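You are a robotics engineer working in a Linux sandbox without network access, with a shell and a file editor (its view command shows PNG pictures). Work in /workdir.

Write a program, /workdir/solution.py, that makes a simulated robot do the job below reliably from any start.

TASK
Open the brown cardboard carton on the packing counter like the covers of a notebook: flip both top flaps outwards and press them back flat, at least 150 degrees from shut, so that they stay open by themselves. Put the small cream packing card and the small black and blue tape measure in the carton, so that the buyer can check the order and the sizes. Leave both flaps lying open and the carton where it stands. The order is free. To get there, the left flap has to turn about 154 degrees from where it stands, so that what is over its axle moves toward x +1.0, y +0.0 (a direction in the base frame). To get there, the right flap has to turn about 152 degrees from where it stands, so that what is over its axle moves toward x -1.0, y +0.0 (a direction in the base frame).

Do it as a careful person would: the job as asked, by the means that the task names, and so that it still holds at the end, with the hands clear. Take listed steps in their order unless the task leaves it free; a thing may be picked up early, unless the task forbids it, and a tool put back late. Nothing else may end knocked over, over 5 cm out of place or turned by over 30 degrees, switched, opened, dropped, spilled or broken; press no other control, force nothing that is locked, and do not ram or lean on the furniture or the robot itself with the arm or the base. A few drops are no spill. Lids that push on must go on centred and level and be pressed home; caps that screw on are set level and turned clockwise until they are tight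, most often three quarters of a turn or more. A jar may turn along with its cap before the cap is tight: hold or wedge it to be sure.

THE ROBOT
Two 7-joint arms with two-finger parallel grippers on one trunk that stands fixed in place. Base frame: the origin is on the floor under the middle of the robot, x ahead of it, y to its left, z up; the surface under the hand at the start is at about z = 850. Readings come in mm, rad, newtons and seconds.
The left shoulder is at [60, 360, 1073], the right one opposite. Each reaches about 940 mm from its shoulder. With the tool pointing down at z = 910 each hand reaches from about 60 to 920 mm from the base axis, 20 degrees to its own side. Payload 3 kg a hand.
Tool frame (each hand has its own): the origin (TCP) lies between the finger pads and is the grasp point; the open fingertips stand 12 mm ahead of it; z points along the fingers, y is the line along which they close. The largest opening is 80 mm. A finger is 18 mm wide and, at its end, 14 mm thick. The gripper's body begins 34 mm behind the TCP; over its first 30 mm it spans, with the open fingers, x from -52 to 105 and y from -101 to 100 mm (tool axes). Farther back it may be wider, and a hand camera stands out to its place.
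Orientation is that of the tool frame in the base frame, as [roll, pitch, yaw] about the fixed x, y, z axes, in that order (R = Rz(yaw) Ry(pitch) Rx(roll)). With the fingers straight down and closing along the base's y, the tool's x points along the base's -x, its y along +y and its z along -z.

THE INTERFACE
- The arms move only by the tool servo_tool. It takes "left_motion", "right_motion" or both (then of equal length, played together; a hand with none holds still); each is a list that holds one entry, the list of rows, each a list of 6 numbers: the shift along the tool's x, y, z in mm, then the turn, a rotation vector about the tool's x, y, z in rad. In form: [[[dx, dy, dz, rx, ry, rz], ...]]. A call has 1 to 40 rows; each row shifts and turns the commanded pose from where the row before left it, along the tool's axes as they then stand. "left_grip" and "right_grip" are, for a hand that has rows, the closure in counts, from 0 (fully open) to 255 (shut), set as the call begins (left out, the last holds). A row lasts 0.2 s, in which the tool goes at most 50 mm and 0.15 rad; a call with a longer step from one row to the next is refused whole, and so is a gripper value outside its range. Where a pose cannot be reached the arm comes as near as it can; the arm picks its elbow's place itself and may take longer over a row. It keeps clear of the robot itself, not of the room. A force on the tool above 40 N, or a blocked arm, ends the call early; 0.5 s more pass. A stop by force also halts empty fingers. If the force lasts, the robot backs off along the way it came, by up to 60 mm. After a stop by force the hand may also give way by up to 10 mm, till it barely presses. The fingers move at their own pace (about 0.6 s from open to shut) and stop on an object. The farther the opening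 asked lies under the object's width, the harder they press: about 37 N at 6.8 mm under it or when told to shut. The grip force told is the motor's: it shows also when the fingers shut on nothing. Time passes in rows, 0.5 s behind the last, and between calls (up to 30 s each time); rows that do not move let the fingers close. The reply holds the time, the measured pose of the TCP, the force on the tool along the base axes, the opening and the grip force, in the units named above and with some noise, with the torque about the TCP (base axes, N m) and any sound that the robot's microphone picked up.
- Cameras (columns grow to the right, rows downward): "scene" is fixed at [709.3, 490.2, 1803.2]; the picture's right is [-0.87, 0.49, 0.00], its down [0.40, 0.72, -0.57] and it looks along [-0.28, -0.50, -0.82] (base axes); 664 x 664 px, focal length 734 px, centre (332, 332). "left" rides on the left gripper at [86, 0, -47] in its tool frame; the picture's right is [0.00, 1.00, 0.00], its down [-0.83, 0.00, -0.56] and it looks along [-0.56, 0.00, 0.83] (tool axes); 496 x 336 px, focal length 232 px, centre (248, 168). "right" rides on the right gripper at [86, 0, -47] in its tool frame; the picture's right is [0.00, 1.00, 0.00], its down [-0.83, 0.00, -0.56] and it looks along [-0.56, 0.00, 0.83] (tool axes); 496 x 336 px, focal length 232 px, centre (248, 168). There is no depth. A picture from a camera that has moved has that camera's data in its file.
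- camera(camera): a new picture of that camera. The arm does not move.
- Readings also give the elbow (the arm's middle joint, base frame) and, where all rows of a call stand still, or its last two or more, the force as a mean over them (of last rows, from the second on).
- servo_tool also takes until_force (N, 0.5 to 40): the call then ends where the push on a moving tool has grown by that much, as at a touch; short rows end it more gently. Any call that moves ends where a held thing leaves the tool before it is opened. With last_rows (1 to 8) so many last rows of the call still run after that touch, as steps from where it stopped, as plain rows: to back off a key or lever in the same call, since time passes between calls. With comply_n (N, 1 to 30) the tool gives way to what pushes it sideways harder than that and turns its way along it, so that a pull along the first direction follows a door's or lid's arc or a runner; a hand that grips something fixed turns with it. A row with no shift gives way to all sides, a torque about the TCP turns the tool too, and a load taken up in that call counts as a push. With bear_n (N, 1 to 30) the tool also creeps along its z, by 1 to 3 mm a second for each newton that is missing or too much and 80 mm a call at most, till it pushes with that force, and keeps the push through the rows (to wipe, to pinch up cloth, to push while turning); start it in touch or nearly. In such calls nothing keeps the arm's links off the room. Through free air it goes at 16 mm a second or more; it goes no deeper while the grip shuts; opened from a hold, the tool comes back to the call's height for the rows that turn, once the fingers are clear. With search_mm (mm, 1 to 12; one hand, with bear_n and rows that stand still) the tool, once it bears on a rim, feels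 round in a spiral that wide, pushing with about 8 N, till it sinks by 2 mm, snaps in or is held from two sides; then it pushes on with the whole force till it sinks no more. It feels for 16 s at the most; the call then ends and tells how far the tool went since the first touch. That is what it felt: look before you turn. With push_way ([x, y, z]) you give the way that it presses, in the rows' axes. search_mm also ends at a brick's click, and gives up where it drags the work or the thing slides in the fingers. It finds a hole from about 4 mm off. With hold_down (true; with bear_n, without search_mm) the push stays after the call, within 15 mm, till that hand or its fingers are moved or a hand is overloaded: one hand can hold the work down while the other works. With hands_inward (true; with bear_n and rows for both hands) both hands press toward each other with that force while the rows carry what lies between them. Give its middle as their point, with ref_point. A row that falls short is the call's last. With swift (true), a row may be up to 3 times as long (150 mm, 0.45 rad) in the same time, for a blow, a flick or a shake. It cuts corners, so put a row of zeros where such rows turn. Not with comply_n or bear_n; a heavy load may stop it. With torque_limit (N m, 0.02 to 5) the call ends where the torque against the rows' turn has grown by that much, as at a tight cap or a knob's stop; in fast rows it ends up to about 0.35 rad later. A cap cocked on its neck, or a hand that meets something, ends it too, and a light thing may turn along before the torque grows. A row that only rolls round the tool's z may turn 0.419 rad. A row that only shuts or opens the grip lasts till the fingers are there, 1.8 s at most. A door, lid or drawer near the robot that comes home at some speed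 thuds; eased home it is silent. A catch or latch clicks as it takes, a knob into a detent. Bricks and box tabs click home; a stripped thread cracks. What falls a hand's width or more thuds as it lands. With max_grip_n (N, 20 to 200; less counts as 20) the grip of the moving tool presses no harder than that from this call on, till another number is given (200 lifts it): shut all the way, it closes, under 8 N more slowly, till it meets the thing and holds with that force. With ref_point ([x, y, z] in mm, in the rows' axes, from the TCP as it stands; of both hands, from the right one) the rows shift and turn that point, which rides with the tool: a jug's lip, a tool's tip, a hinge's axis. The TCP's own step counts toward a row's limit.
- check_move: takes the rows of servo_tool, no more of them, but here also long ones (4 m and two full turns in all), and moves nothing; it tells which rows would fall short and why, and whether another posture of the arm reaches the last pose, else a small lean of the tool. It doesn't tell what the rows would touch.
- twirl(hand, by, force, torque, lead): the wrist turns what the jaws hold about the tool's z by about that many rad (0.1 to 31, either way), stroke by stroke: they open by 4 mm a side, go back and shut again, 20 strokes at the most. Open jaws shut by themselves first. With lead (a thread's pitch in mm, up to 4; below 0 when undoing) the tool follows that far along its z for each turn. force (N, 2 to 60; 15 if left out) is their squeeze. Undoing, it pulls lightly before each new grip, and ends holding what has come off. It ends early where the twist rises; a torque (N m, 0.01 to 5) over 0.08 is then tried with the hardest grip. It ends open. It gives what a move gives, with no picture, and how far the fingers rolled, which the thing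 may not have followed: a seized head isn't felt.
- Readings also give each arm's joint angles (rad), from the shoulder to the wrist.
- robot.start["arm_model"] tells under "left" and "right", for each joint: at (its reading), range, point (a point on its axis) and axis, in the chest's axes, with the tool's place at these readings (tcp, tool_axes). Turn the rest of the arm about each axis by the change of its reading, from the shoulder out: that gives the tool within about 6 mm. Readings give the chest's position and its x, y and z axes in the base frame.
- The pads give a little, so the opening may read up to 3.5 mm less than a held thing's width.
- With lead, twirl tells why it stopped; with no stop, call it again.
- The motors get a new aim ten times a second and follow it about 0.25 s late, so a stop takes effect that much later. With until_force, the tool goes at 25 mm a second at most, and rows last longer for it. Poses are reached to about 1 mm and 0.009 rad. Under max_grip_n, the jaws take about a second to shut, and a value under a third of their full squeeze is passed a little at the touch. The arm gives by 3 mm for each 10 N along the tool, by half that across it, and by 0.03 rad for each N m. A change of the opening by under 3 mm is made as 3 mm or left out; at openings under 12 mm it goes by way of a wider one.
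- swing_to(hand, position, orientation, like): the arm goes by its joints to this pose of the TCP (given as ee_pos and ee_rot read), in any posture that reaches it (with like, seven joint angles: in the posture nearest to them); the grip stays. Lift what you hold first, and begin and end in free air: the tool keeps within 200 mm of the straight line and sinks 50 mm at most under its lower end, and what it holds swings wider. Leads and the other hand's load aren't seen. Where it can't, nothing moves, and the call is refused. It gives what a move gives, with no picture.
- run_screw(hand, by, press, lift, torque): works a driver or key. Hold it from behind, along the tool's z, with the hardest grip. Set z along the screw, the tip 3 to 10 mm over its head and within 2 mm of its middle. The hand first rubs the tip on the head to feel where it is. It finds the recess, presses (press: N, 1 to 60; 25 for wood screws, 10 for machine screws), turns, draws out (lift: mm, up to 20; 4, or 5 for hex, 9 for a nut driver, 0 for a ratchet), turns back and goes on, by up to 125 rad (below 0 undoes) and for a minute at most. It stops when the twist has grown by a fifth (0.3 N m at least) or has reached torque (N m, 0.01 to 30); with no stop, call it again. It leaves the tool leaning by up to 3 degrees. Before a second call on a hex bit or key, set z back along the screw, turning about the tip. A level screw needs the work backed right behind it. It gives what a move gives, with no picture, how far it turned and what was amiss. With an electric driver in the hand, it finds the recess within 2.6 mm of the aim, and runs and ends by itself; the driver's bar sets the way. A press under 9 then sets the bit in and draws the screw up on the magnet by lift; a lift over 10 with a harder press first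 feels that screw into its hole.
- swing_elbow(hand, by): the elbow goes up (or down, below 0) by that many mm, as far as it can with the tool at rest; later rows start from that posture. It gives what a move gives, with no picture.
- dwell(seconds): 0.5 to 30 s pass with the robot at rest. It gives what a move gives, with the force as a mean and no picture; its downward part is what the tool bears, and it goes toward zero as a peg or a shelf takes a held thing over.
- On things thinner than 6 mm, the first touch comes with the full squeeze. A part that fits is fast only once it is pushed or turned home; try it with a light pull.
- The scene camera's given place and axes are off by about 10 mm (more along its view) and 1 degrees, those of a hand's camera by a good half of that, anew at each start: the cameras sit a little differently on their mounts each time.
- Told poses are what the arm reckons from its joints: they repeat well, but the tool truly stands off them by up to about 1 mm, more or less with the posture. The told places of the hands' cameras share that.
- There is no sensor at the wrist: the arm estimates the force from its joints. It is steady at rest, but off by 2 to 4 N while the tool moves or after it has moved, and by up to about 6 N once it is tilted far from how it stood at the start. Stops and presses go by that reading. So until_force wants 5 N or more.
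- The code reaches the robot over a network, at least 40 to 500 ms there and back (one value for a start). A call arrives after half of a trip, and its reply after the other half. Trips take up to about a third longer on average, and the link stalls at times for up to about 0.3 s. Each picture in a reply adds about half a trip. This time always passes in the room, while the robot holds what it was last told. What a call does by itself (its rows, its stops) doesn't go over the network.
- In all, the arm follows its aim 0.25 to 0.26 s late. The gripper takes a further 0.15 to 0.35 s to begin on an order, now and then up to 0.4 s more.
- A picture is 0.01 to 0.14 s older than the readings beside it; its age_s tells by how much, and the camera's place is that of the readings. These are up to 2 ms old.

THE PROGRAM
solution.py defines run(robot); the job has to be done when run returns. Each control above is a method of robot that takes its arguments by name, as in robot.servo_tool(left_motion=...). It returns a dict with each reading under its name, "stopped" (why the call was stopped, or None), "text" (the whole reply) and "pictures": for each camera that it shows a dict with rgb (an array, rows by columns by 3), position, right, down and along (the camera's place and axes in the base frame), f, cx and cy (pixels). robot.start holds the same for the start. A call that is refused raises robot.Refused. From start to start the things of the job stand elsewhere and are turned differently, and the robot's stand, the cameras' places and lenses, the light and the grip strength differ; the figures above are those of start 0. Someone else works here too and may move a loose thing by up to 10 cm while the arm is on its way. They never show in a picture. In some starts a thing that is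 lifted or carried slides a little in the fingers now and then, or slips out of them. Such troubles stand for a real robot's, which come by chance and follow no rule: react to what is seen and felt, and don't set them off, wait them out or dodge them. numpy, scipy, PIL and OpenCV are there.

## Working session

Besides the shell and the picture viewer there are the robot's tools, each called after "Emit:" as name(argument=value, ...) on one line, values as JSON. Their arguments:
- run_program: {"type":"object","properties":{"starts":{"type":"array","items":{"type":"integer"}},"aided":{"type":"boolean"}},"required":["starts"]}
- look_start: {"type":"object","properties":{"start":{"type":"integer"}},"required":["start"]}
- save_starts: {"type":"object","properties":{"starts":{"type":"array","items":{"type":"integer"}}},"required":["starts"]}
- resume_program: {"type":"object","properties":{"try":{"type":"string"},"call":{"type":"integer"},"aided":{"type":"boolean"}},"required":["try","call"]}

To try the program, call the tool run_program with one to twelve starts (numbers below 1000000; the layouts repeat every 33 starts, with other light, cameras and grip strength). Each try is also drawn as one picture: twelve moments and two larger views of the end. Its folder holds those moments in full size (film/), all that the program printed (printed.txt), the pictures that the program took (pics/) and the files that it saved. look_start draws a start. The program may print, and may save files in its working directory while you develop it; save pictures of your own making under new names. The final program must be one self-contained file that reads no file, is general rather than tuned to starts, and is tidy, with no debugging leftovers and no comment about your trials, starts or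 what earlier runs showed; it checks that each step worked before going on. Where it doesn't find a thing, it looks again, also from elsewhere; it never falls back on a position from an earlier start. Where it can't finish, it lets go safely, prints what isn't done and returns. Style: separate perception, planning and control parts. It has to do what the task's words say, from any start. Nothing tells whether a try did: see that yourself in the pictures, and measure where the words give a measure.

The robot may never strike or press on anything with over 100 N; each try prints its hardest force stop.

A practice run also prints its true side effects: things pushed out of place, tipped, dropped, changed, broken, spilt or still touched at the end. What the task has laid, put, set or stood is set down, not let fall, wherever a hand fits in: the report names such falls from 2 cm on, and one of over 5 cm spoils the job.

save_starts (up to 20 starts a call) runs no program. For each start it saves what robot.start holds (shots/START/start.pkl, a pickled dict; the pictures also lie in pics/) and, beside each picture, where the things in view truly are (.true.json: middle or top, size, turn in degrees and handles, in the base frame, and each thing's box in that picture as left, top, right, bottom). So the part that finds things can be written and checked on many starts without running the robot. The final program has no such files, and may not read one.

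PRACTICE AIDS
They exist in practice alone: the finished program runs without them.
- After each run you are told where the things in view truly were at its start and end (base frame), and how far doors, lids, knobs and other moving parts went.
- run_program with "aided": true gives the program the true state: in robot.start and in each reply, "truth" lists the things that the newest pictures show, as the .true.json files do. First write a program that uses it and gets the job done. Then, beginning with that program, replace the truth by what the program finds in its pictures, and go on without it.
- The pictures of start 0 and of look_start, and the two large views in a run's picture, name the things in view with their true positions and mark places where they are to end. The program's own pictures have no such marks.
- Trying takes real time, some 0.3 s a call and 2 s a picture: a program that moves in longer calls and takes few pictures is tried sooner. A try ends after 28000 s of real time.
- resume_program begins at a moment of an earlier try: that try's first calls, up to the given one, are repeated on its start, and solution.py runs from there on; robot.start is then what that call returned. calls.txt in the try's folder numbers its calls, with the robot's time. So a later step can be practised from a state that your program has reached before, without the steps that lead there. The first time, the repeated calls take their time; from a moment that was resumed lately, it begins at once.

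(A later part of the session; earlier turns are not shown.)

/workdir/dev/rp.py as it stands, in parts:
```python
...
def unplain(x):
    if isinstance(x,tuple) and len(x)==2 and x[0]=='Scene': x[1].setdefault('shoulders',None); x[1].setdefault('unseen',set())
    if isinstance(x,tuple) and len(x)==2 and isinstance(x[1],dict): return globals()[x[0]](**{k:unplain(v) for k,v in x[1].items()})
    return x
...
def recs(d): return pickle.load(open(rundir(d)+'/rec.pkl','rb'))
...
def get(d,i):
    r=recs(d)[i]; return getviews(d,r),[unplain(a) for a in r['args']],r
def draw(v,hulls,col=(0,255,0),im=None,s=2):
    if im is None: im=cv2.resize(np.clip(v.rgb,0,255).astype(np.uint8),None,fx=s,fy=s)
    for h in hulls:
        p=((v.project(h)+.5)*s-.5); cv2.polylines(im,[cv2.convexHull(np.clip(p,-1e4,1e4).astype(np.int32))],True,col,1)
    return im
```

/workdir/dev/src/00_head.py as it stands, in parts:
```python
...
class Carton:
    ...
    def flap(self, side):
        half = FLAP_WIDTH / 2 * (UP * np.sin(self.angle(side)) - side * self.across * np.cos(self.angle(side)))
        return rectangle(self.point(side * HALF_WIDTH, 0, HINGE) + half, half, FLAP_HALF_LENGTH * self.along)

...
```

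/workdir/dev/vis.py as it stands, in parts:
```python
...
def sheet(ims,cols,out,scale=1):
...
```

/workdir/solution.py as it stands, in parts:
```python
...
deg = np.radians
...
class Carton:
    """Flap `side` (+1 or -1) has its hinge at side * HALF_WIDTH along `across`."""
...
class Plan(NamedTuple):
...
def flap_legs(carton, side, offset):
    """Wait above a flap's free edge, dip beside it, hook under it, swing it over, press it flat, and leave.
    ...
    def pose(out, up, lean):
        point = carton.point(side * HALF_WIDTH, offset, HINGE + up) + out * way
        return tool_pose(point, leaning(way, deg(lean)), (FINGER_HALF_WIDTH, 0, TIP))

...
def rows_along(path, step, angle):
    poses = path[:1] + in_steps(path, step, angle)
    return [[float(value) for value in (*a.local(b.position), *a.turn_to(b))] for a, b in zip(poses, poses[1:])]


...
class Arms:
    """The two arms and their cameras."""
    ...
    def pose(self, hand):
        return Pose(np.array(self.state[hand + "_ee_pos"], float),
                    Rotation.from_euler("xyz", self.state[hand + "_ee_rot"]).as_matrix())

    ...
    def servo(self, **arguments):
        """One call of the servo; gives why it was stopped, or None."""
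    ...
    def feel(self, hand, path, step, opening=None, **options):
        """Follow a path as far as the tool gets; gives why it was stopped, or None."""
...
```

Emit:
run_program(starts=[1,2,4,6,15,19,23,25,29], aided=true)

```text
start 1: the program ran to its end; ended at 205 s after 129 calls; force stops 0; side effects: none; picture: runs/021_start1/film.png
truly, at the start (base frame, mm): left flap middle [599.0, 110.0, 952.0], turned to 10.8 degrees (shut 0.0, open 170.0); right flap middle [475.0, 102.0, 954.0], turned to 12.9 degrees (shut 0.0, open 170.0); packing card middle [410.0, -320.0, 850.0], turned -90.0 degrees; unsealed red-marked Brivenn t-shirt carton middle [537.0, 106.0, 895.0], turned -176.0 degrees; tape measure middle [332.0, 260.0, 883.0], turned 47.0 degrees; bagged t-shirt middle [535.0, 104.0, 917.0]; bagged t-shirt middle [536.0, 107.0, 892.0]; lid middle [800.0, 200.0, 1060.0], turned -90.0 degrees; rubber stamp middle [580.0, -230.0, 889.0], turned -90.0 degrees; water bottle middle [800.0, 200.0, 956.0], turned -90.0 degrees
truly, at the end (base frame, mm): left flap middle [710.0, 114.0, 952.0], turned to 168.9 degrees (shut 0.0, open 170.0); right flap middle [361.0, 99.0, 956.0], turned to 165.3 degrees (shut 0.0, open 170.0); packing card middle [570.0, 69.0, 930.0], turned -2.0 degrees; unsealed red-marked Brivenn t-shirt carton middle [535.0, 107.0, 895.0], turned -177.0 degrees; tape measure middle [591.0, 192.0, 961.0], turned 93.0 degrees; rubber stamp middle [580.0, -230.0, 889.0], turned -90.0 degrees
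truly, parts that move: left flap turns from 0 (shut) to 170 (open) degrees: 10.8 at the start, 10.8 to 168.9 on the way, 168.9 at the end; right flap turns from 0 (shut) to 170 (open) degrees: 12.9 at the start, -0 to 165.3 on the way, 165.3 at the end; cash box key turns from 0 (shut) to 90 (open) degrees: 0 at the start, 0 to 0 on the way, 0 at the end; cash box lid turns from 0 (shut) to 105 (open) degrees: -0 at the start, -0 to -0 on the way, -0 at the end; iron heat dial turns from 0 (shut) to 270 (open) degrees: 0 at the start, 0 to 0 on the way, 0 at the end; top packing counter drawer slides from 0 (shut) to 488 (open) mm: 0 at the start, 0 to 0 on the way, 0 at the end
put the card in: the card is not where it was
Done.

start 2: the program ran to its end; ended at 199 s after 133 calls; force stops 0; side effects: none; picture: runs/021_start2/film.png
truly, at the start (base frame, mm): left flap middle [582.0, 50.0, 952.0], turned to 10.8 degrees (shut 0.0, open 170.0); right flap middle [458.0, 50.0, 954.0], turned to 12.9 degrees (shut 0.0, open 170.0); packing card middle [410.0, -370.0, 850.0], turned -90.0 degrees; unsealed red-marked Brivenn t-shirt carton middle [520.0, 50.0, 895.0], turned -180.0 degrees; tape measure middle [469.0, 274.0, 883.0], turned 171.0 degrees; rubber stamp middle [580.0, -280.0, 889.0], turned -90.0 degrees; ink pad middle [760.0, -270.0, 858.0], turned -90.0 degrees; lid middle [800.0, 150.0, 1060.0], turned -90.0 degrees; bagged t-shirt middle [518.0, 48.0, 917.0]; tape dispenser middle [810.0, -70.0, 886.0], turned -90.0 degrees; bagged t-shirt middle [519.0, 51.0, 892.0]; bagged t-shirt middle [520.0, 53.0, 867.0]; cash box lid middle [741.0, -510.0, 913.0], turned to -0.0 degrees (shut 0.0, open 105.0)
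truly, at the end (base frame, mm): left flap middle [694.0, 52.0, 956.0], turned to 165.0 degrees (shut 0.0, open 170.0); right flap middle [344.0, 49.0, 953.0], turned to 168.1 degrees (shut 0.0, open 170.0); packing card middle [541.0, 18.0, 930.0], turned -82.0 degrees; unsealed red-marked Brivenn t-shirt carton middle [519.0, 50.0, 895.0], turned -180.0 degrees; tape measure middle [460.0, 134.0, 962.0], turned 90.0 degrees; rubber stamp middle [580.0, -280.0, 889.0], turned -90.0 degrees
truly, parts that move: left flap turns from 0 (shut) to 170 (open) degrees: 10.8 at the start, 1.9 to 165 on the way, 165 at the end; right flap turns from 0 (shut) to 170 (open) degrees: 12.9 at the start, 12.9 to 168.1 on the way, 168.1 at the end; cash box lid turns from 0 (shut) to 105 (open) degrees: -0 at the start, -0 to -0 on the way, -0 at the end; cash box key turns from 0 (shut) to 90 (open) degrees: 0 at the start, 0 to 0 on the way, 0 at the end; top packing counter drawer slides from 0 (shut) to 488 (open) mm: 0 at the start, 0 to 0 on the way, 0 at the end
put the tape measure in: the tape is not where it was
Done.

start 4: the program ran to its end; ended at 748 s after 491 calls; force stops 0; side effects: open carton was pushed out of place; packing slip was dropped, not set down; tape measure was dropped, not set down; packing card was let fall 11 cm into its place; tape measure was let fall 7 cm into its place; picture: runs/021_start4/film.png
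truly, at the start (base frame, mm): left flap middle [596.0, 57.0, 952.0], turned to 10.8 degrees (shut 0.0, open 170.0); right flap middle [472.0, 63.0, 954.0], turned to 12.9 degrees (shut 0.0, open 170.0); packing card middle [410.0, -420.0, 850.0], turned -90.0 degrees; unsealed red-marked Brivenn t-shirt carton middle [534.0, 60.0, 895.0], turned 177.0 degrees; tape measure middle [344.0, 210.0, 883.0], turned 18.0 degrees; lid middle [800.0, 100.0, 1060.0], turned -90.0 degrees; iron plug middle [885.0, 440.0, 1050.0], turned -90.0 degrees; pen pot middle [810.0, 360.0, 899.0], turned -90.0 degrees; tumbler middle [800.0, 220.0, 896.0], turned -90.0 degrees; water bottle middle [800.0, 100.0, 956.0], turned -90.0 degrees; bagged t-shirt middle [532.0, 58.0, 917.0]; iron cord middle [824.0, 474.0, 901.0]; bagged t-shirt middle [533.0, 61.0, 892.0]; rubber stamp middle [580.0, -330.0, 889.0], turned -90.0 degrees; bagged t-shirt middle [534.0, 63.0, 867.0]
truly, at the end (base frame, mm): left flap middle [420.0, 38.0, 956.0], turned to 14.3 degrees (shut 0.0, open 170.0); right flap middle [303.0, 82.0, 955.0], turned to 13.2 degrees (shut 0.0, open 170.0); packing card middle [587.0, -70.0, 850.0], turned -104.0 degrees; unsealed red-marked Brivenn t-shirt carton middle [361.0, 60.0, 895.0], turned 159.0 degrees; tape measure middle [664.0, 54.0, 883.0], turned -24.0 degrees; lid middle [800.0, 100.0, 1060.0], turned -90.0 degrees; rubber stamp middle [580.0, -330.0, 889.0], turned -90.0 degrees
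truly, parts that move: left flap turns from 0 (shut) to 170 (open) degrees: 10.8 at the start, 10.8 to 170 on the way, 14.3 at the end; right flap turns from 0 (shut) to 170 (open) degrees: 12.9 at the start, -0 to 24.8 on the way, 13.2 at the end; cash box key turns from 0 (shut) to 90 (open) degrees: 0 at the start, 0 to 0 on the way, 0 at the end; cash box lid turns from 0 (shut) to 105 (open) degrees: -0 at the start, -0 to -0 on the way, -0 at the end; iron heat dial turns from 0 (shut) to 270 (open) degrees: 0 at the start, 0 to 0 on the way, 0 at the end; top packing counter drawer slides from 0 (shut) to 488 (open) mm: 0 at the start, 0 to 0 on the way, 0 at the end; desk fan speed dial turns from 0 (shut) to 120 (open) degrees: 0 at the start, 0 to 0 on the way, 0 at the end; desk fan vanes turns from 0 (shut) to 180 (open) degrees: 0 at the start, 0 to 0 on the way, 0 at the end
open the far flap: the carton is not where it was
put the tape measure in: there is no room for the hand, or no arm reaches
put the tape measure in: the tape is not where it was
put the card in: the card is not in sight
put the card in: the card is not in sight
put the card in: the card is not in sight
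put the card in: the card is not in sight
put the card in: the card is not in sight
put the card in: the card is not in sight
put the card in: the card is not in sight
Not done: open the far flap, put the card in

start 6: the program ran to its end; ended at 186 s after 126 calls; force stops 0; side effects: none; picture: runs/021_start6/film.png
truly, at the start (base frame, mm): left flap middle [645.0, 139.0, 952.0], turned to 10.8 degrees (shut 0.0, open 170.0); right flap middle [615.0, 19.0, 954.0], turned to 12.9 degrees (shut 0.0, open 170.0); packing card middle [510.0, -370.0, 850.0], turned -90.0 degrees; unsealed red-marked Brivenn t-shirt carton middle [630.0, 79.0, 895.0], turned -104.0 degrees; tape measure middle [633.0, 372.0, 883.0], turned 65.0 degrees; rubber stamp middle [680.0, -280.0, 889.0], turned -90.0 degrees; bagged t-shirt middle [631.0, 77.0, 917.0]; bagged t-shirt middle [629.0, 79.0, 892.0]
truly, at the end (base frame, mm): left flap middle [672.0, 250.0, 955.0], turned to 165.9 degrees (shut 0.0, open 170.0); right flap middle [589.0, -90.0, 952.0], turned to 168.5 degrees (shut 0.0, open 170.0); packing card middle [665.0, 64.0, 930.0], turned -88.0 degrees; unsealed red-marked Brivenn t-shirt carton middle [631.0, 80.0, 895.0], turned -104.0 degrees; tape measure middle [516.0, 48.0, 962.0], turned 76.0 degrees; rubber stamp middle [680.0, -280.0, 889.0], turned -90.0 degrees
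truly, parts that move: left flap turns from 0 (shut) to 170 (open) degrees: 10.8 at the start, 1.7 to 165.9 on the way, 165.9 at the end; right flap turns from 0 (shut) to 170 (open) degrees: 12.9 at the start, 12.9 to 168.5 on the way, 168.5 at the end; cash box key turns from 0 (shut) to 90 (open) degrees: 0 at the start, 0 to 0 on the way, 0 at the end; top packing counter drawer slides from 0 (shut) to 488 (open) mm: 0 at the start, 0 to 0 on the way, 0 at the end; iron heat dial turns from 0 (shut) to 270 (open) degrees: 0 at the start, 0 to 0 on the way, 0 at the end; cash box lid turns from 0 (shut) to 105 (open) degrees: -0 at the start, -0 to -0 on the way, -0 at the end
Done.

start 15: the program ran to its end; ended at 215 s after 129 calls; force stops 0; side effects: none; picture: runs/021_start15/film.png
truly, at the start (base frame, mm): left flap middle [532.0, -50.0, 952.0], turned to 10.8 degrees (shut 0.0, open 170.0); right flap middle [408.0, -50.0, 954.0], turned to 12.9 degrees (shut 0.0, open 170.0); packing card middle [360.0, -470.0, 850.0], turned -90.0 degrees; unsealed red-marked Brivenn t-shirt carton middle [470.0, -50.0, 895.0], turned -180.0 degrees; tape measure middle [401.0, 195.0, 883.0], turned -120.0 degrees; lid middle [750.0, 50.0, 1060.0], turned -90.0 degrees; water bottle middle [750.0, 50.0, 956.0], turned -90.0 degrees; bagged t-shirt middle [468.0, -52.0, 917.0]; bagged t-shirt middle [469.0, -49.0, 892.0]; rubber stamp middle [530.0, -380.0, 889.0], turned -90.0 degrees; tumbler middle [750.0, 170.0, 896.0], turned -90.0 degrees; bagged t-shirt middle [470.0, -47.0, 867.0]; ink pad middle [710.0, -370.0, 858.0], turned -90.0 degrees; iron plug middle [835.0, 390.0, 1050.0], turned -90.0 degrees; pen pot middle [760.0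, 310.0, 899.0], turned -90.0 degrees; cash box lid middle [691.0, -610.0, 913.0], turned to -0.0 degrees (shut 0.0, open 105.0)
truly, at the end (base frame, mm): left flap middle [642.0, -53.0, 951.0], turned to 169.7 degrees (shut 0.0, open 170.0); right flap middle [292.0, -48.0, 955.0], turned to 165.5 degrees (shut 0.0, open 170.0); packing card middle [484.0, -87.0, 930.0], turned -88.0 degrees; unsealed red-marked Brivenn t-shirt carton middle [466.0, -50.0, 895.0], turned 179.0 degrees; tape measure middle [530.0, 53.0, 961.0], turned -180.0 degrees; rubber stamp middle [530.0, -380.0, 889.0], turned -90.0 degrees
truly, parts that move: left flap turns from 0 (shut) to 170 (open) degrees: 10.8 at the start, 10.8 to 169.7 on the way, 169.7 at the end; right flap turns from 0 (shut) to 170 (open) degrees: 12.9 at the start, 0 to 165.5 on the way, 165.5 at the end; cash box lid turns from 0 (shut) to 105 (open) degrees: -0 at the start, -0 to -0 on the way, -0 at the end; cash box key turns from 0 (shut) to 90 (open) degrees: 0 at the start, 0 to 0 on the way, 0 at the end; top packing counter drawer slides from 0 (shut) to 488 (open) mm: 0 at the start, 0 to 0 on the way, 0 at the end
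put the card in: the card is not where it was
Done.

start 19: the program ran to its end; ended at 215 s after 114 calls; force stops 0; side effects: none; picture: runs/021_start19/film.png
truly, at the start (base frame, mm): left flap middle [754.0, 123.0, 952.0], turned to 10.8 degrees (shut 0.0, open 170.0); right flap middle [633.0, 95.0, 954.0], turned to 12.9 degrees (shut 0.0, open 170.0); packing card middle [560.0, -320.0, 850.0], turned -90.0 degrees; unsealed red-marked Brivenn t-shirt carton middle [694.0, 109.0, 895.0], turned -167.0 degrees; tape measure middle [519.0, 441.0, 883.0], turned -16.0 degrees; bagged t-shirt middle [693.0, 107.0, 917.0]; bagged t-shirt middle [693.0, 109.0, 892.0]; bagged t-shirt middle [694.0, 112.0, 867.0]
truly, at the end (base frame, mm): left flap middle [860.0, 151.0, 952.0], turned to 169.0 degrees (shut 0.0, open 170.0); right flap middle [521.0, 66.0, 956.0], turned to 164.9 degrees (shut 0.0, open 170.0); packing card middle [686.0, 128.0, 930.0], turned -1.0 degrees; unsealed red-marked Brivenn t-shirt carton middle [690.0, 108.0, 895.0], turned -166.0 degrees; tape measure middle [769.0, 39.0, 961.0], turned -76.0 degrees
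truly, parts that move: left flap turns from 0 (shut) to 170 (open) degrees: 10.8 at the start, 10.8 to 169 on the way, 169 at the end; right flap turns from 0 (shut) to 170 (open) degrees: 12.9 at the start, 0 to 164.9 on the way, 164.9 at the end; top packing counter drawer slides from 0 (shut) to 488 (open) mm: 0 at the start, 0 to 0 on the way, 0 at the end; cash box key turns from 0 (shut) to 90 (open) degrees: 0 at the start, 0 to 0 on the way, 0 at the end; cash box lid turns from 0 (shut) to 105 (open) degrees: -0 at the start, -0 to -0 on the way, -0 at the end
Done.

start 23: the program ran to its end; ended at 219 s after 128 calls; force stops 0; side effects: none; picture: runs/021_start23/film.png
truly, at the start (base frame, mm): left flap middle [727.0, -15.0, 952.0], turned to 10.8 degrees (shut 0.0, open 170.0); right flap middle [669.0, 95.0, 954.0], turned to 12.9 degrees (shut 0.0, open 170.0); packing card middle [610.0, -420.0, 850.0], turned -90.0 degrees; unsealed red-marked Brivenn t-shirt carton middle [698.0, 40.0, 895.0], turned 118.0 degrees; tape measure middle [807.0, 304.0, 883.0], turned -58.0 degrees; bagged t-shirt middle [695.0, 41.0, 917.0]; bagged t-shirt middle [698.0, 41.0, 892.0]; bagged t-shirt middle [701.0, 41.0, 867.0]
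truly, at the end (base frame, mm): left flap middle [780.0, -114.0, 953.0], turned to 167.4 degrees (shut 0.0, open 170.0); right flap middle [616.0, 194.0, 955.0], turned to 165.7 degrees (shut 0.0, open 170.0); packing card middle [710.0, 58.0, 930.0], turned -102.0 degrees; unsealed red-marked Brivenn t-shirt carton middle [698.0, 40.0, 895.0], turned 118.0 degrees; tape measure middle [632.0, -61.0, 961.0], turned -62.0 degrees
truly, parts that move: left flap turns from 0 (shut) to 170 (open) degrees: 10.8 at the start, 10.8 to 167.4 on the way, 167.4 at the end; right flap turns from 0 (shut) to 170 (open) degrees: 12.9 at the start, -0 to 165.7 on the way, 165.7 at the end; top packing counter drawer slides from 0 (shut) to 488 (open) mm: 0 at the start, 0 to 0 on the way, 0 at the end; cash box key turns from 0 (shut) to 90 (open) degrees: 0 at the start, 0 to 0 on the way, 0 at the end; cash box lid turns from 0 (shut) to 105 (open) degrees: -0 at the start, -0 to -0 on the way, -0 at the end
put the card in: the card is not where it was
Done.

start 25: the program ran to its end; ended at 111 s after 149 calls; force stops 0; side effects: none; picture: runs/021_start25/film.png
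truly, at the start (base frame, mm): left flap middle [723.0, 22.0, 952.0], turned to 10.8 degrees (shut 0.0, open 170.0); right flap middle [689.0, -98.0, 954.0], turned to 12.9 degrees (shut 0.0, open 170.0); packing card middle [610.0, -420.0, 850.0], turned -90.0 degrees; unsealed red-marked Brivenn t-shirt carton middle [706.0, -38.0, 895.0], turned -106.0 degrees; tape measure middle [812.0, 323.0, 883.0], turned 135.0 degrees; bagged t-shirt middle [707.0, -40.0, 917.0]; bagged t-shirt middle [705.0, -38.0, 892.0]; bagged t-shirt middle [703.0, -37.0, 867.0]; rubber stamp middle [780.0, -330.0, 889.0], turned -90.0 degrees
truly, at the end (base frame, mm): left flap middle [757.0, 133.0, 955.0], turned to 166.0 degrees (shut 0.0, open 170.0); right flap middle [690.0, -93.0, 941.0], turned to -0.0 degrees (shut 0.0, open 170.0); packing card middle [610.0, -420.0, 850.0], turned -90.0 degrees; unsealed red-marked Brivenn t-shirt carton middle [707.0, -35.0, 895.0], turned -106.0 degrees; tape measure middle [645.0, 46.0, 961.0], turned 164.0 degrees
truly, parts that move: left flap turns from 0 (shut) to 170 (open) degrees: 10.8 at the start, 10.4 to 166 on the way, 166 at the end; right flap turns from 0 (shut) to 170 (open) degrees: 12.9 at the start, -0 to 12.9 on the way, -0 at the end; top packing counter drawer slides from 0 (shut) to 488 (open) mm: 0 at the start, 0 to 0 on the way, 0 at the end; iron heat dial turns from 0 (shut) to 270 (open) degrees: 0 at the start, 0 to 0 on the way, 0 at the end
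open the near flap: there is no room for the hand, or no arm reaches
open the near flap: there is no room for the hand, or no arm reaches
open the near flap: there is no room for the hand, or no arm reaches
open the near flap: there is no room for the hand, or no arm reaches
put the card in: the carton is not open
put the card in: the carton is not open
put the card in: the carton is not open
put the card in: the carton is not open
open the near flap: there is no room for the hand, or no arm reaches
open the near flap: there is no room for the hand, or no arm reaches
open the near flap: there is no room for the hand, or no arm reaches
open the near flap: there is no room for the hand, or no arm reaches
put the card in: the carton is not open
put the card in: the carton is not open
put the card in: the carton is not open
put the card in: the carton is not open
Not done: open the near flap, put the card in

start 29: the program ran to its end; ended at 181 s after 114 calls; force stops 0; side effects: none; picture: runs/021_start29/film.png
truly, at the start (base frame, mm): left flap middle [510.0, 8.0, 952.0], turned to 10.8 degrees (shut 0.0, open 170.0); right flap middle [387.0, 22.0, 954.0], turned to 12.9 degrees (shut 0.0, open 170.0); packing card middle [360.0, -370.0, 850.0], turned -90.0 degrees; unsealed red-marked Brivenn t-shirt carton middle [449.0, 15.0, 895.0], turned 173.0 degrees; tape measure middle [650.0, 270.0, 883.0], turned 29.0 degrees; lid middle [750.0, 150.0, 1060.0], turned -90.0 degrees; water bottle middle [750.0, 150.0, 956.0], turned -90.0 degrees; rubber stamp middle [530.0, -280.0, 889.0], turned -90.0 degrees; tumbler middle [750.0, 270.0, 896.0], turned -90.0 degrees; bagged t-shirt middle [447.0, 13.0, 917.0]; pen pot middle [760.0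, 410.0, 899.0], turned -90.0 degrees; bagged t-shirt middle [448.0, 16.0, 892.0]; ink pad middle [710.0, -270.0, 858.0], turned -90.0 degrees
truly, at the end (base frame, mm): left flap middle [626.0, -4.0, 954.0], turned to 166.4 degrees (shut 0.0, open 170.0); right flap middle [278.0, 33.0, 952.0], turned to 168.4 degrees (shut 0.0, open 170.0); packing card middle [474.0, -20.0, 930.0], turned -90.0 degrees; unsealed red-marked Brivenn t-shirt carton middle [452.0, 14.0, 895.0], turned 174.0 degrees; tape measure middle [405.0, 123.0, 962.0], turned -6.0 degrees; rubber stamp middle [530.0, -280.0, 889.0], turned -90.0 degrees
truly, parts that move: left flap turns from 0 (shut) to 170 (open) degrees: 10.8 at the start, 1.1 to 166.4 on the way, 166.4 at the end; right flap turns from 0 (shut) to 170 (open) degrees: 12.9 at the start, 12.9 to 168.4 on the way, 168.4 at the end; cash box key turns from 0 (shut) to 90 (open) degrees: 0 at the start, 0 to 0 on the way, 0 at the end; cash box lid turns from 0 (shut) to 105 (open) degrees: -0 at the start, -0 to -0 on the way, -0 at the end; top packing counter drawer slides from 0 (shut) to 488 (open) mm: 0 at the start, 0 to 0 on the way, 0 at the end
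Done.
```

```bash
cd /workdir; head -48 runs/021_start4/log.txt | cut -c1-165
```

```text
    [0] find_carton 12 [534.6  59.7  -2.8   9.2  12.5] err [ 0.6 -0.3  0.2] true 10.8 12.9 0.9s
    [1] find_carton 12 [534.6  59.7  -2.8   9.1  12.5] err [ 0.6 -0.3  0.2] true 10.8 12.9 0.6s
    [2] find_tape 12 [345.  211.6 883.5] 17 True err [ 1.   1.6  0.5 -1.2] 6.3s
    [3] find_card 12 [ 410.2 -419.3  850.5] -0  err [ 0.2  0.7  0.5 -0.2] 0.5s
open_flap 1
    plan right [ 517.8   60.5 1074.5] z [0.5, -0.02, -0.87] cost 47 room 40 open 0 6.7s
      #17  37.5 r 22 [ 516.    61.1 1075.6] F [-1.6, 0.5, -1.4] w 0.0 q [ 0.8  0.1  0.   2.1 -0.6  0.7 -1.9] ez 1381.9 
    [4] find_carton 1 [533.7  59.8  -2.8  11.1  10.7] err [-0.3 -0.2  0.2] true 10.8 12.9 0.0s
    plan right [ 517.6   60.6 1078.3] z [0.5, -0.02, -0.87] cost 47 room 40 open 0 0.4s
      #20  39.4 r 1 [ 517.3   60.3 1077.7] F [-1.4, 1.0, 0.0] w 0.0 q [ 0.8  0.1 -0.   2.1 -0.6  0.7 -1.9] ez 1381.9 
      #21  40.8 r 3 [517.7  60.3 993.9] F [1.1, 0.8, -1.6] w 0.0 q [ 0.8  0.2 -0.   2.1 -0.7  0.6 -1.7] ez 1367.1 
      #22  43.2 r 8 [517.6  60.5 959. ] F [-1.6, 0.4, -0.6] w 0.0 q [ 0.9  0.3 -0.1  2.1 -0.8  0.5 -1.7] ez 1357.9 
      #23  44.8 r 4 [533.9  59.6 957.7] F [-1.3, 2.5, -2.2] w 0.0 q [ 0.8  0.3 -0.1  2.1 -0.8  0.5 -1.7] ez 1353.0 
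      #24  49.6 r 19 [706.7  51.4 983.8] F [-1.5, 2.6, -0.3] w 0.0 q [ 0.7  0.6 -0.2  1.7 -1.   0.4 -1.7] ez 1295.0 
      #25  51.0 r 3 [712.4  50.2 972.2] F [-1.7, 1.5, -0.4] w 0.0 q [ 0.7  0.6 -0.2  1.7 -1.   0.4 -1.7] ez 1287.8 
      #26  52.4 r 3 [ 711.3   50.9 1062.4] F [0.1, 1.4, -2.9] w 0.0 q [ 0.7  0.5 -0.1  1.6 -0.9  0.5 -1.8] ez 1318.0 
      #28  58.1 r 22 [ 449.8 -236.2 1293.7] F [-1.3, 0.0, -1.9] w 0.0 q [ 0.6 -0.4 -0.2  1.9 -0.   1.7 -0.6] ez 1394.0 
take_stock
    [5] find_carton 2 [536.7  59.3  -2.6 165.8   1.1] err [ 1.7 -0.7  0.4] true 166.4 -0.0 0.1s
    [6] find_tape 2 [345.1 211.8 883.5] 20 True err [1.1 1.8 0.5 1.6] 0.4s
    [7] find_card 2 [ 408.6 -417.3  850.5] -0  err [-1.4  2.7  0.5 -0.4] 0.0s
put_tape
    plan left [345.1 211.8 971. ] z [-0.0, -0.0, -1.0] cost 1 room 24 open 54 0.9s
      #32  63.9 l 14 [345.  210.8 971.7] F [-0.7, -0.4, 0.9] w 54.2 q [-0.  -0.6  0.6  2.9  0.4  0.9  0.5] ez 1366.9 
    [8] find_tape 1 [345.8 210.4 883.5] 17 True err [ 1.8  0.4  0.5 -1.3] 0.4s
    plan left [345.8 210.4 971. ] z [-0.0, -0.0, -1.0] cost 0 room 24 open 54 1.0s
      #35  66.3 l 1 [345.9 210.5 970.6] F [0.2, -0.2, 1.5] w 54.2 q [-0.  -0.6  0.5  2.9  0.4  0.9  0.5] ez 1368.9 
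      #36  70.1 l 5 [345.8 211.  896. ] F [0.0, 0.8, 1.2] w 54.2 q [-0.  -0.4  0.6  2.9  0.4  0.6  0.5] ez 1391.1 
    [9] find_tape 1 [346.7 211.5 883.5] 17 True err [ 2.7  1.5  0.5 -0.9] 0.3s
      #38  72.7 l 3 [345.9 210.9 896.2] F [0.0, 1.1, 1.2] w 32.2 q [-0.  -0.4  0.6  2.9  0.4  0.6  0.5] ez 1391.0 
      #39  75.5 l 6 [345.7 210.4 970.2] F [-0.1, 1.8, -2.7] w 32.2 q [-0.  -0.6  0.6  2.9  0.4  0.9  0.5] ez 1368.0 
    plan left [ 597.4  160.6 1020. ] z [0.0, 0.0, -1.0] cost 97 room 40 open 54 0.9s
      #41  80.3 l 18 [ 597.3  158.9 1020.1] F [0.2, 0.9, -2.9] w 31.8 q [-0.1  0.1  0.5  2.  -0.1  1.   0.4] ez 1374.9 
      #42  81.5 l 2 [597.1 160.4 992.5] F [-0.7, 0.1, -1.0] w 31.8 q [-0.1  0.2  0.5  2.1 -0.1  0.9  0.4] ez 1370.0 
      #43  84.8 l 12 [597.5 160.7 974.2] F [0.1, 0.0, -0.8] w 31.8 q [-0.1  0.2  0.5  2.1 -0.1  0.9  0.4] ez 1365.8 stopped in row 12 (left hand): the force on the t
      #44  86.6 l 3 [597.6 160.7 974.3] F [0.1, 0.1, 0.7] w 53.9 q [-0.1  0.2  0.5  2.1 -0.1  0.9  0.4] ez 1365.8 
      #45  88.4 l 5 [ 597.3  160.2 1045.1] F [-0.8, 1.4, -0.2] w 53.9 q [-0.1  0.1  0.5  2.  -0.1  1.   0.4] ez 1379.2 
      #47  92.3 l 14 [ 452.4  356.2 1293.7] F [-0.3, 1.2, 1.2] w 53.9 q [-0.2 -0.4  0.1  1.9  0.1  1.7 -1. ] ez 1394.1 
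      #48  94.3 l 3 [ 452.5  356.3 1293.8] F [-0.3, 1.0, 1.8] w 0.0 q [-0.2 -0.4  0.1  1.9  0.1  1.7 -1. ] ez 1394.1 
take_stock
    [10] find_carton 2 [536.6  59.   -2.6 165.7   1.2] err [ 1.6 -1.   0.4] true 166.4 -0.0 0.1s
    [11] find_tape 2 [597.1 162.4 962.5] -4 True err [ 1.1  1.4  1.5 -2.2] 0.0s
    [12] find_card 2 [ 409.  -416.5  850.5] -1  err [-1.   3.5  0.5 -0.7] 0.0s
open_flap -1
    plan left [ 553.2   23.2 1063.4] z [-0.5, 0.02, -0.87] cost 17 room 24 open 0 0.7s
      #52  99.5 l 14 [ 553.6   21.4 1065.2] F [-1.1, 0.6, 0.2] w 0.0 q [0.1 0.5 0.5 1.4 0.  1.7 0.6] ez 1310.9 
    [13] find_carton 1 [536.5  62.6  -2.8 128.3   5.2] err [1.5 2.6 0.2] true 166.4 -0.0 0.1s
    plan left [ 552.6   26.8 1066.8] z [-0.5, 0.02, -0.87] cost 18 room 20 open 0 0.4s
```

View /workdir/runs/021_start4/film.png

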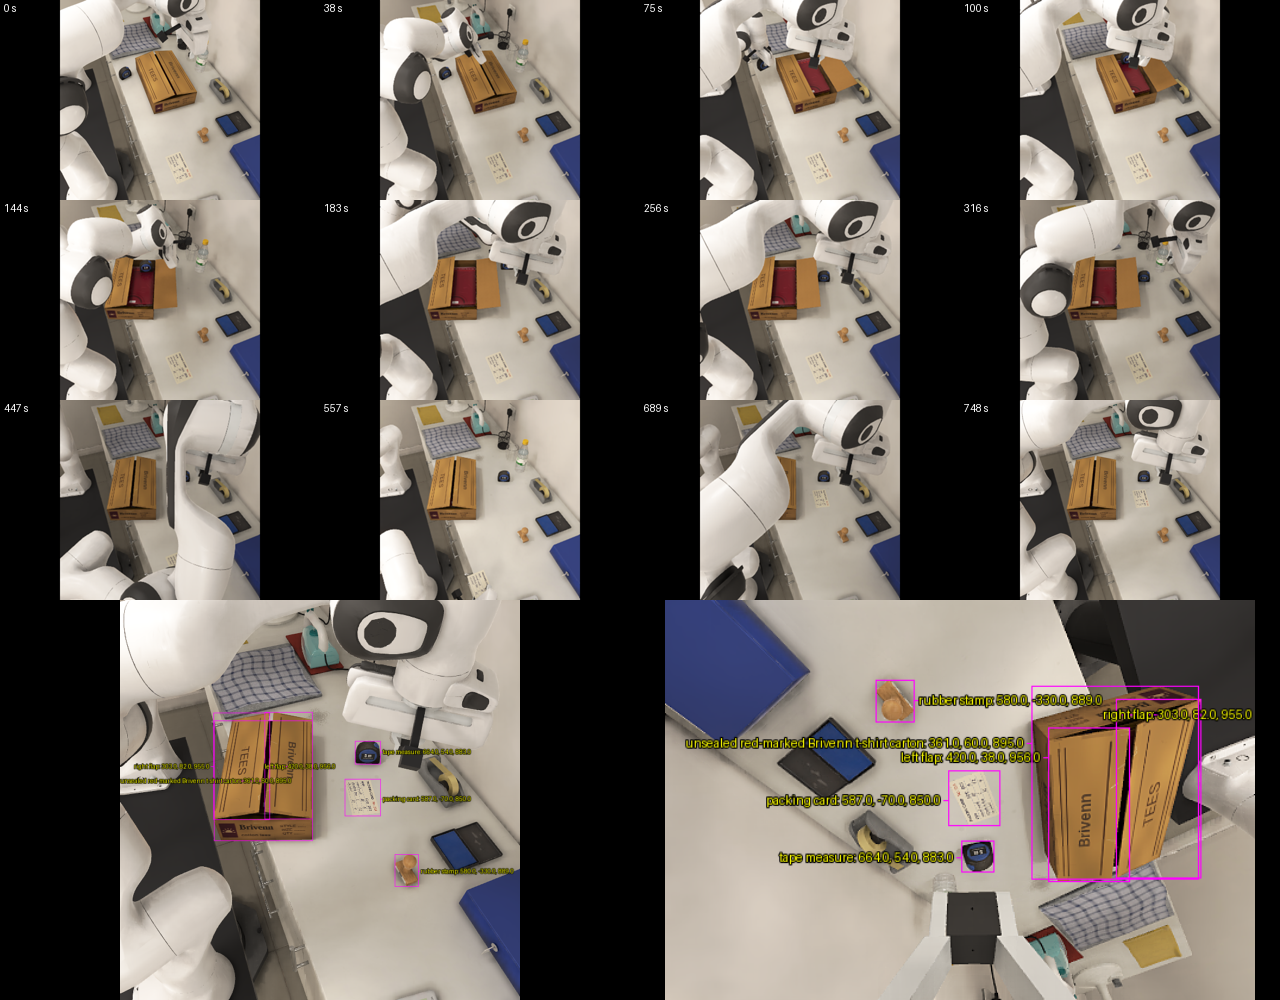

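```bash
cd /workdir; sed -n '49,72p' runs/021_start4/log.txt | cut -c1-165; grep -E 'find_carton' runs/021_start4/log.txt | sed -n '7,30p' | cut -c1-120; cd dev; cat > t6.py <<'E'
exec(open('/workdir/dev/rp.py').read())
ims=[]
for d,i in [('021_start4',13),('021_start4',14)]:
    v,a,r=get(d,i); c=unplain(r['res'])
    for x in v: ims.append(draw(x,[c.flap(1),c.flap(-1)],s=1))
vis.sheet(ims,3,'a.png')
E
python3 t6.py
```

```text
      #55 101.5 l 1 [ 552.7   27.  1067.1] F [-0.4, -0.9, -1.0] w 0.0 q [0.1 0.5 0.5 1.4 0.  1.7 0.6] ez 1313.9 
      #56 102.9 l 3 [552.   27.1 981. ] F [-2.1, -0.1, 0.3] w 0.0 q [0.1 0.6 0.5 1.5 0.  1.5 0.6] ez 1297.8 
      #57 105.1 l 7 [552.2  26.8 947.2] F [-0.2, 0.0, 0.6] w 0.0 q [ 0.1  0.6  0.5  1.6 -0.   1.5  0.6] ez 1289.9 
      #58 106.7 l 4 [537.8  28.1 947.2] F [3.5, -0.3, -0.6] w 0.0 q [0.1 0.6 0.5 1.7 0.  1.4 0.6] ez 1302.1 
      #59 111.3 l 19 [366.3  35.1 992.1] F [3.6, -4.5, 3.5] w 0.0 q [0.1 0.2 0.6 2.1 0.3 1.6 0.5] ez 1366.0 
      #60 113.1 l 5 [355.9  36.9 972. ] F [0.1, -1.4, 1.0] w 0.0 q [0.1 0.2 0.6 2.1 0.3 1.5 0.5] ez 1365.0 
      #61 114.5 l 3 [ 355.9   36.8 1062.6] F [-0.6, -0.1, -1.3] w 0.0 q [0.1 0.1 0.6 2.  0.4 1.7 0.5] ez 1381.2 
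      #63 118.5 l 14 [ 452.9  358.7 1295. ] F [0.0, -0.7, 0.7] w 0.0 q [-0.1 -0.4  0.1  1.9  0.1  1.7 -1. ] ez 1394.9 
take_stock
    [14] find_carton 2 [575.5 -24.  -22.3  11.5  10.3] err [219.5 -90.   -0.3] true 170.0 14.8 2.7s
    [15] find_tape 2 [458.4 137.7 962.5] 157 True err [ 0.4  1.7  1.5 -7.1] 0.9s
    [16] find_card 2 [ 409.  -417.3  850.5] -0  err [-1.   2.7  0.5 -0.2] 0.0s
open_flap 1
    plan right [ 560.7  -17.9 1079. ] z [0.46, -0.19, -0.87] cost 41 room 40 open 0 2.5s
      #67 128.2 r 18 [ 560.   -18.2 1078. ] F [0.3, 1.1, -1.2] w 0.0 q [ 0.8  0.1 -0.1  2.1 -0.6  0.9 -1.7] ez 1382.9 
    [17] find_carton 1 None 0.1s
  SETBACK the carton is not where it was
      #70 131.1 l 6 [ 492.1  272.7 1293.8] F [-0.5, 0.6, -0.7] w 0.0 q [-0.1 -0.3  0.2  1.8  0.1  1.7 -0.8] ez 1398.9 
      #72 136.0 r 18 [ 491.8 -320.2 1295.3] F [0.9, -2.3, -0.4] w 0.0 q [ 0.5 -0.3 -0.4  1.8 -0.   1.7 -0.8] ez 1396.9 
take_stock
    [18] find_carton 2 [575.3 -24.  -22.4  19.6  10.2] err [219.3 -90.   -0.4] true 170.0 14.8 0.1s
    [19] find_tape 2 [458.4 137.8 962.5] 160 True err [ 0.4  1.8  1.5 -3.8] 0.1s
    [20] find_card 2 [ 409.6 -419.   850.5] -1  err [-0.4  1.   0.5 -0.5] 0.0s
open_flap 1
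    [14] find_carton 2 [575.5 -24.  -22.3  11.5  10.3] err [219.5 -90.   -0.3] true 170.0 14.8 2.7s
    [17] find_carton 1 None 0.1s
    [18] find_carton 2 [575.3 -24.  -22.4  19.6  10.2] err [219.3 -90.   -0.4] true 170.0 14.8 0.1s
    [21] find_carton 1 None 0.1s
    [22] find_carton 2 [586.6 -25.2 -20.6 167.2  10.3] err [222.6 -83.2   0.4] true 170.0 13.8 0.1s
    [27] find_carton 2 [586.6 -25.2 -20.6 167.2  10.4] err [222.6 -83.2   0.4] true 170.0 13.8 0.1s
    [31] find_carton 2 [586.7 -25.2 -20.6 158.9  10.4] err [222.7 -83.2   0.4] true 170.0 13.8 0.1s
    [35] find_carton 2 [586.6 -25.2 -20.6 158.5  10.2] err [222.6 -83.2   0.4] true 170.0 13.8 0.1s
    [41] find_carton 1 [587.1 -25.3 -20.7  77.9   9.9] err [223.1 -83.3   0.3] true 170.0 13.8 0.0s
    [42] find_carton 2 [580.7 -24.5 -20.9  78.7 164.8] err [219.7 -84.5   0.1] true 14.3 13.2 0.1s
    [48] find_carton 1 None 0.1s
    [49] find_carton 2 [580.6 -24.5 -20.9 155.2 164.7] err [219.6 -84.5   0.1] true 14.3 13.2 0.0s
    [63] find_carton 2 [580.8 -24.6 -21.  150.8 165. ] err [219.8 -84.6   0. ] true 14.3 13.2 0.1s
    [68] find_carton 2 [580.7 -24.4 -20.9 148.  165.1] err [219.7 -84.4   0.1] true 14.3 13.2 0.1s
    [71] find_carton 2 [580.7 -24.5 -20.9 146.7 165.1] err [219.7 -84.5   0.1] true 14.3 13.2 0.1s
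    [74] find_carton 2 [580.7 -24.6 -20.9 146.4 165.2] err [219.7 -84.6   0.1] true 14.3 13.2 0.1s
    [77] find_carton 1 None 0.1s
    [78] find_carton 2 [581.1 -24.8 -20.9 148.5 164.9] err [220.1 -84.8   0.1] true 14.3 13.2 0.1s
    [81] find_carton 1 None 0.1s
    [82] find_carton 2 [580.8 -24.9 -21.  149.6 164.8] err [219.8 -84.9   0. ] true 14.3 13.2 0.1s
    [85] find_carton 1 None 0.2s
    [86] find_carton 2 [581.  -24.9 -21.  147.7 164.9] err [220.  -84.9   0. ] true 14.3 13.2 0.1s
    [89] find_carton 1 None 0.1s
    [90] find_carton 2 [581.  -25.1 -21.  150.7 165.1] err [220.  -85.1   0. ] true 14.3 13.2 0.2s
```

View /workdir/dev/a.png

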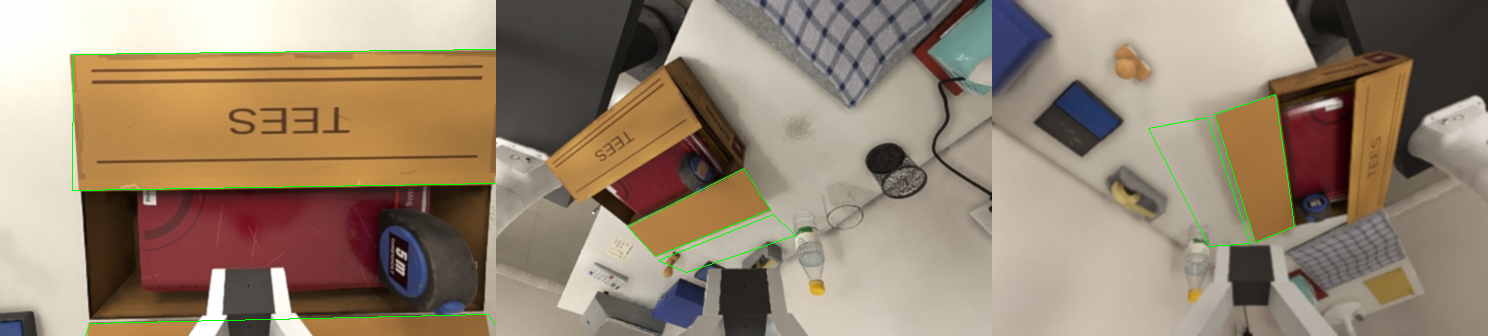

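```bash
cd /workdir/dev; cat x0.py mx.sh; cat > x1.py <<'E'
def run(robot):
    arms=Arms(robot); c=Carton(536.5,62.6,deg(-2.8),deg(166),deg(5.2))
    legs=flap_legs(c,-1,-35); print(legs[3][0].position,arms.pose('left').position)
    sw=legs[4]
    for part in (sw[:2],sw[2:4],sw[4:6],sw[6:8],sw[8:10],sw[10:13],sw[13:]):
        arms.feel('left',part,18.0); r=robot.camera(camera='scene'); robot.camera(camera='left')
        t=r['truth']; t={x['name']:x for x in (t.get('things',t) if isinstance(t,dict) else t)}
        k=[x for n,x in t.items() if 'carton' in n][0]
        print(arms.pose('left').position,arms.state['left_ft_force'],k['centre'],k['yaw'],k.get('tilt'),t['right flap']['now'])
E
cat src/*.py x1.py > ../solution.py
```

```text
def _card(a,tag):
    rep=a.robot.camera(camera='scene'); t=rep['truth']; t=t.get('things',t) if isinstance(t,dict) else t
    k=[x for x in t if x['name']=='packing card']
    print(tag,k and (k[0]['centre'],k[0]['tilt'],k[0]['foot_top_z']),a.pose('right').position,a.state['right_ft_force'],a.opening('right'))
cd /workdir; cat dev/src/*.py dev/x0.py dev/$1.py > solution.py
```

Emit:
resume_program(try="021_start4", call=58, aided=true)

```text
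start 4: the program ran to its end; ended at 123 s after 21 calls; force stops 0; side effects: none; picture: runs/022_start4/film.png
truly, at the start (base frame, mm): left flap middle [596.0, 57.0, 952.0], turned to 10.8 degrees (shut 0.0, open 170.0); right flap middle [472.0, 63.0, 954.0], turned to 12.9 degrees (shut 0.0, open 170.0); packing card middle [410.0, -420.0, 850.0], turned -90.0 degrees; unsealed red-marked Brivenn t-shirt carton middle [534.0, 60.0, 895.0], turned 177.0 degrees; tape measure middle [344.0, 210.0, 883.0], turned 18.0 degrees; lid middle [800.0, 100.0, 1060.0], turned -90.0 degrees; iron plug middle [885.0, 440.0, 1050.0], turned -90.0 degrees; pen pot middle [810.0, 360.0, 899.0], turned -90.0 degrees; tumbler middle [800.0, 220.0, 896.0], turned -90.0 degrees; water bottle middle [800.0, 100.0, 956.0], turned -90.0 degrees; bagged t-shirt middle [532.0, 58.0, 917.0]; iron cord middle [824.0, 474.0, 901.0]; bagged t-shirt middle [533.0, 61.0, 892.0]; rubber stamp middle [580.0, -330.0, 889.0], turned -90.0 degrees; bagged t-shirt middle [534.0, 63.0, 867.0]
truly, at the end (base frame, mm): left flap middle [701.0, 47.0, 951.0], turned to 169.6 degrees (shut 0.0, open 170.0); right flap middle [465.0, 64.0, 948.0], turned to 6.7 degrees (shut 0.0, open 170.0); packing card middle [410.0, -420.0, 850.0], turned -90.0 degrees; unsealed red-marked Brivenn t-shirt carton middle [526.0, 60.0, 895.0], turned 176.0 degrees; tape measure middle [593.0, 159.0, 961.0], turned -3.0 degrees; bagged t-shirt middle [528.0, 57.0, 917.0]; bagged t-shirt middle [529.0, 60.0, 892.0]; bagged t-shirt middle [530.0, 62.0, 867.0]; top packing counter drawer middle [513.0, 50.0, 662.0], slid to 0.0 (shut 0.0, open 488.0); rubber stamp middle [580.0, -330.0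, 889.0], turned -90.0 degrees; water bottle middle [800.0, 100.0, 956.0], turned -90.0 degrees; lid middle [800.0, 100.0, 1060.0], turned -90.0 degrees
truly, parts that move: left flap turns from 0 (shut) to 170 (open) degrees: 10.8 at the start, 10.8 to 169.6 on the way, 169.6 at the end; right flap turns from 0 (shut) to 170 (open) degrees: 12.9 at the start, -0 to 12.9 on the way, 6.7 at the end; cash box key turns from 0 (shut) to 90 (open) degrees: 0 at the start, 0 to 0 on the way, 0 at the end; cash box lid turns from 0 (shut) to 105 (open) degrees: -0 at the start, -0 to -0 on the way, -0 at the end; iron heat dial turns from 0 (shut) to 270 (open) degrees: 0 at the start, 0 to 0 on the way, 0 at the end; top packing counter drawer slides from 0 (shut) to 488 (open) mm: 0 at the start, 0 to 0 on the way, 0 at the end
[535.91780796  27.5866388  946.72441899] [537.7  27.9 947.2]
[534.   27.6 957.5] [2.8, 0.1, -0.7] [526.0, 60.0, 895.0] 176.0 0 5.5
[531.4  27.9 970.9] [-0.4, -0.5, -0.4] [526.0, 60.0, 895.0] 176.0 0 6.7
[522.5  28.3 988.6] [-2.1, -0.6, -1.1] [526.0, 60.0, 895.0] 176.0 0 6.7
[ 494.3   30.  1010.8] [0.3, -0.4, -0.7] [526.0, 60.0, 895.0] 176.0 0 6.7
[ 460.2   31.3 1024.1] [0.1, -1.4, -2.5] [526.0, 60.0, 895.0] 176.0 0 6.7
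[ 408.2   33.7 1019.7] [-0.7, -1.6, -0.8] [526.0, 60.0, 895.0] 176.0 0 6.7
[366.6  36.  991.2] [-0.4, -0.6, -0.1] [526.0, 60.0, 895.0] 176.0 0 6.7
```

```bash
cd /workdir/dev; grep -E '^ *59' ../runs/021_start4/calls.txt | cut -c1-200; python3 - <<'E'
exec(open('/workdir/dev/rp.py').read())
c=unplain(recs('021_start4')[13]['res']); 
open('x1.py','w').write('''def run(robot):
    arms=Arms(robot); c=Carton(%r,%r,%r,%r,%r)
    legs=flap_legs(c,-1,-35); print(legs[3][0].position,arms.pose('left').position)
    rows=rows_along([arms.pose('left')]+legs[4],18.0,0.13)
    for part in (rows[:11],rows[11:15],rows[15:]):
        arms.servo(left_motion=[part]); r=robot.camera(camera='scene'); robot.camera(camera='left')
        t=r['truth']; t={x['name']:x for x in (t.get('things',t) if isinstance(t,dict) else t)}
        k=[x for n,x in t.items() if 'carton' in n][0]
        print(arms.pose('left').position,arms.state['left_ft_force'],k['centre'],k['yaw'],k.get('tilt'),t['right flap']['now'])
'''%tuple(map(float,(c.x,c.y,c.yaw,c.plus_angle,c.minus_angle))))
E
cat src/*.py x1.py > ../solution.py
```

```text
59 111.3 s servo_tool
```

Emit:
resume_program(try="021_start4", call=58, aided=true)

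```text
start 4: the program ran to its end; ended at 116 s after 9 calls; force stops 0; side effects: open carton was pushed out of place; open carton right flap is still touched; picture: runs/023_start4/film.png
truly, at the start (base frame, mm): left flap middle [596.0, 57.0, 952.0], turned to 10.8 degrees (shut 0.0, open 170.0); right flap middle [472.0, 63.0, 954.0], turned to 12.9 degrees (shut 0.0, open 170.0); packing card middle [410.0, -420.0, 850.0], turned -90.0 degrees; unsealed red-marked Brivenn t-shirt carton middle [534.0, 60.0, 895.0], turned 177.0 degrees; tape measure middle [344.0, 210.0, 883.0], turned 18.0 degrees; lid middle [800.0, 100.0, 1060.0], turned -90.0 degrees; iron plug middle [885.0, 440.0, 1050.0], turned -90.0 degrees; pen pot middle [810.0, 360.0, 899.0], turned -90.0 degrees; tumbler middle [800.0, 220.0, 896.0], turned -90.0 degrees; water bottle middle [800.0, 100.0, 956.0], turned -90.0 degrees; bagged t-shirt middle [532.0, 58.0, 917.0]; iron cord middle [824.0, 474.0, 901.0]; bagged t-shirt middle [533.0, 61.0, 892.0]; rubber stamp middle [580.0, -330.0, 889.0], turned -90.0 degrees; bagged t-shirt middle [534.0, 63.0, 867.0]
truly, at the end (base frame, mm): left flap middle [537.0, 1.0, 951.0], turned to 170.0 degrees (shut 0.0, open 170.0); right flap middle [311.0, 86.0, 965.0], turned to 24.5 degrees (shut 0.0, open 170.0); packing card middle [410.0, -420.0, 850.0], turned -90.0 degrees; unsealed red-marked Brivenn t-shirt carton middle [372.0, 63.0, 895.0], turned 159.0 degrees; tape measure middle [469.0, 137.0, 961.0], turned -14.0 degrees; bagged t-shirt middle [378.0, 57.0, 917.0]; bagged t-shirt middle [380.0, 59.0, 892.0]; bagged t-shirt middle [382.0, 61.0, 867.0]; top packing counter drawer middle [513.0,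 50.0, 662.0], slid to 0.0 (shut 0.0, open 488.0); rubber stamp middle [580.0, -330.0, 889.0], turned -90.0 degrees; water bottle middle [800.0, 100.0, 956.0], turned -90.0 degrees; lid middle [800.0, 100.0, 1060.0], turned -90.0 degrees
truly, parts that move: left flap turns from 0 (shut) to 170 (open) degrees: 10.8 at the start, 10.8 to 170 on the way, 170 at the end; right flap turns from 0 (shut) to 170 (open) degrees: 12.9 at the start, 0.1 to 43.8 on the way, 24.5 at the end; top packing counter drawer slides from 0 (shut) to 488 (open) mm: 0 at the start, 0 to 0 on the way, 0 at the end
[535.90467419  27.59263714 946.77225091] [537.7  27.9 947.2]
[ 477.    30.4 1019.9] [3.0, -0.3, 0.8] [498.0, 59.0, 895.0] 171.0 0 41.1
[ 424.1   32.7 1023.5] [0.9, -1.9, 1.8] [449.0, 58.0, 895.0] 167.0 0 43.8
[366.9  35.7 991.6] [1.5, -1.0, 0.9] [372.0, 63.0, 895.0] 159.0 0 24.5
```

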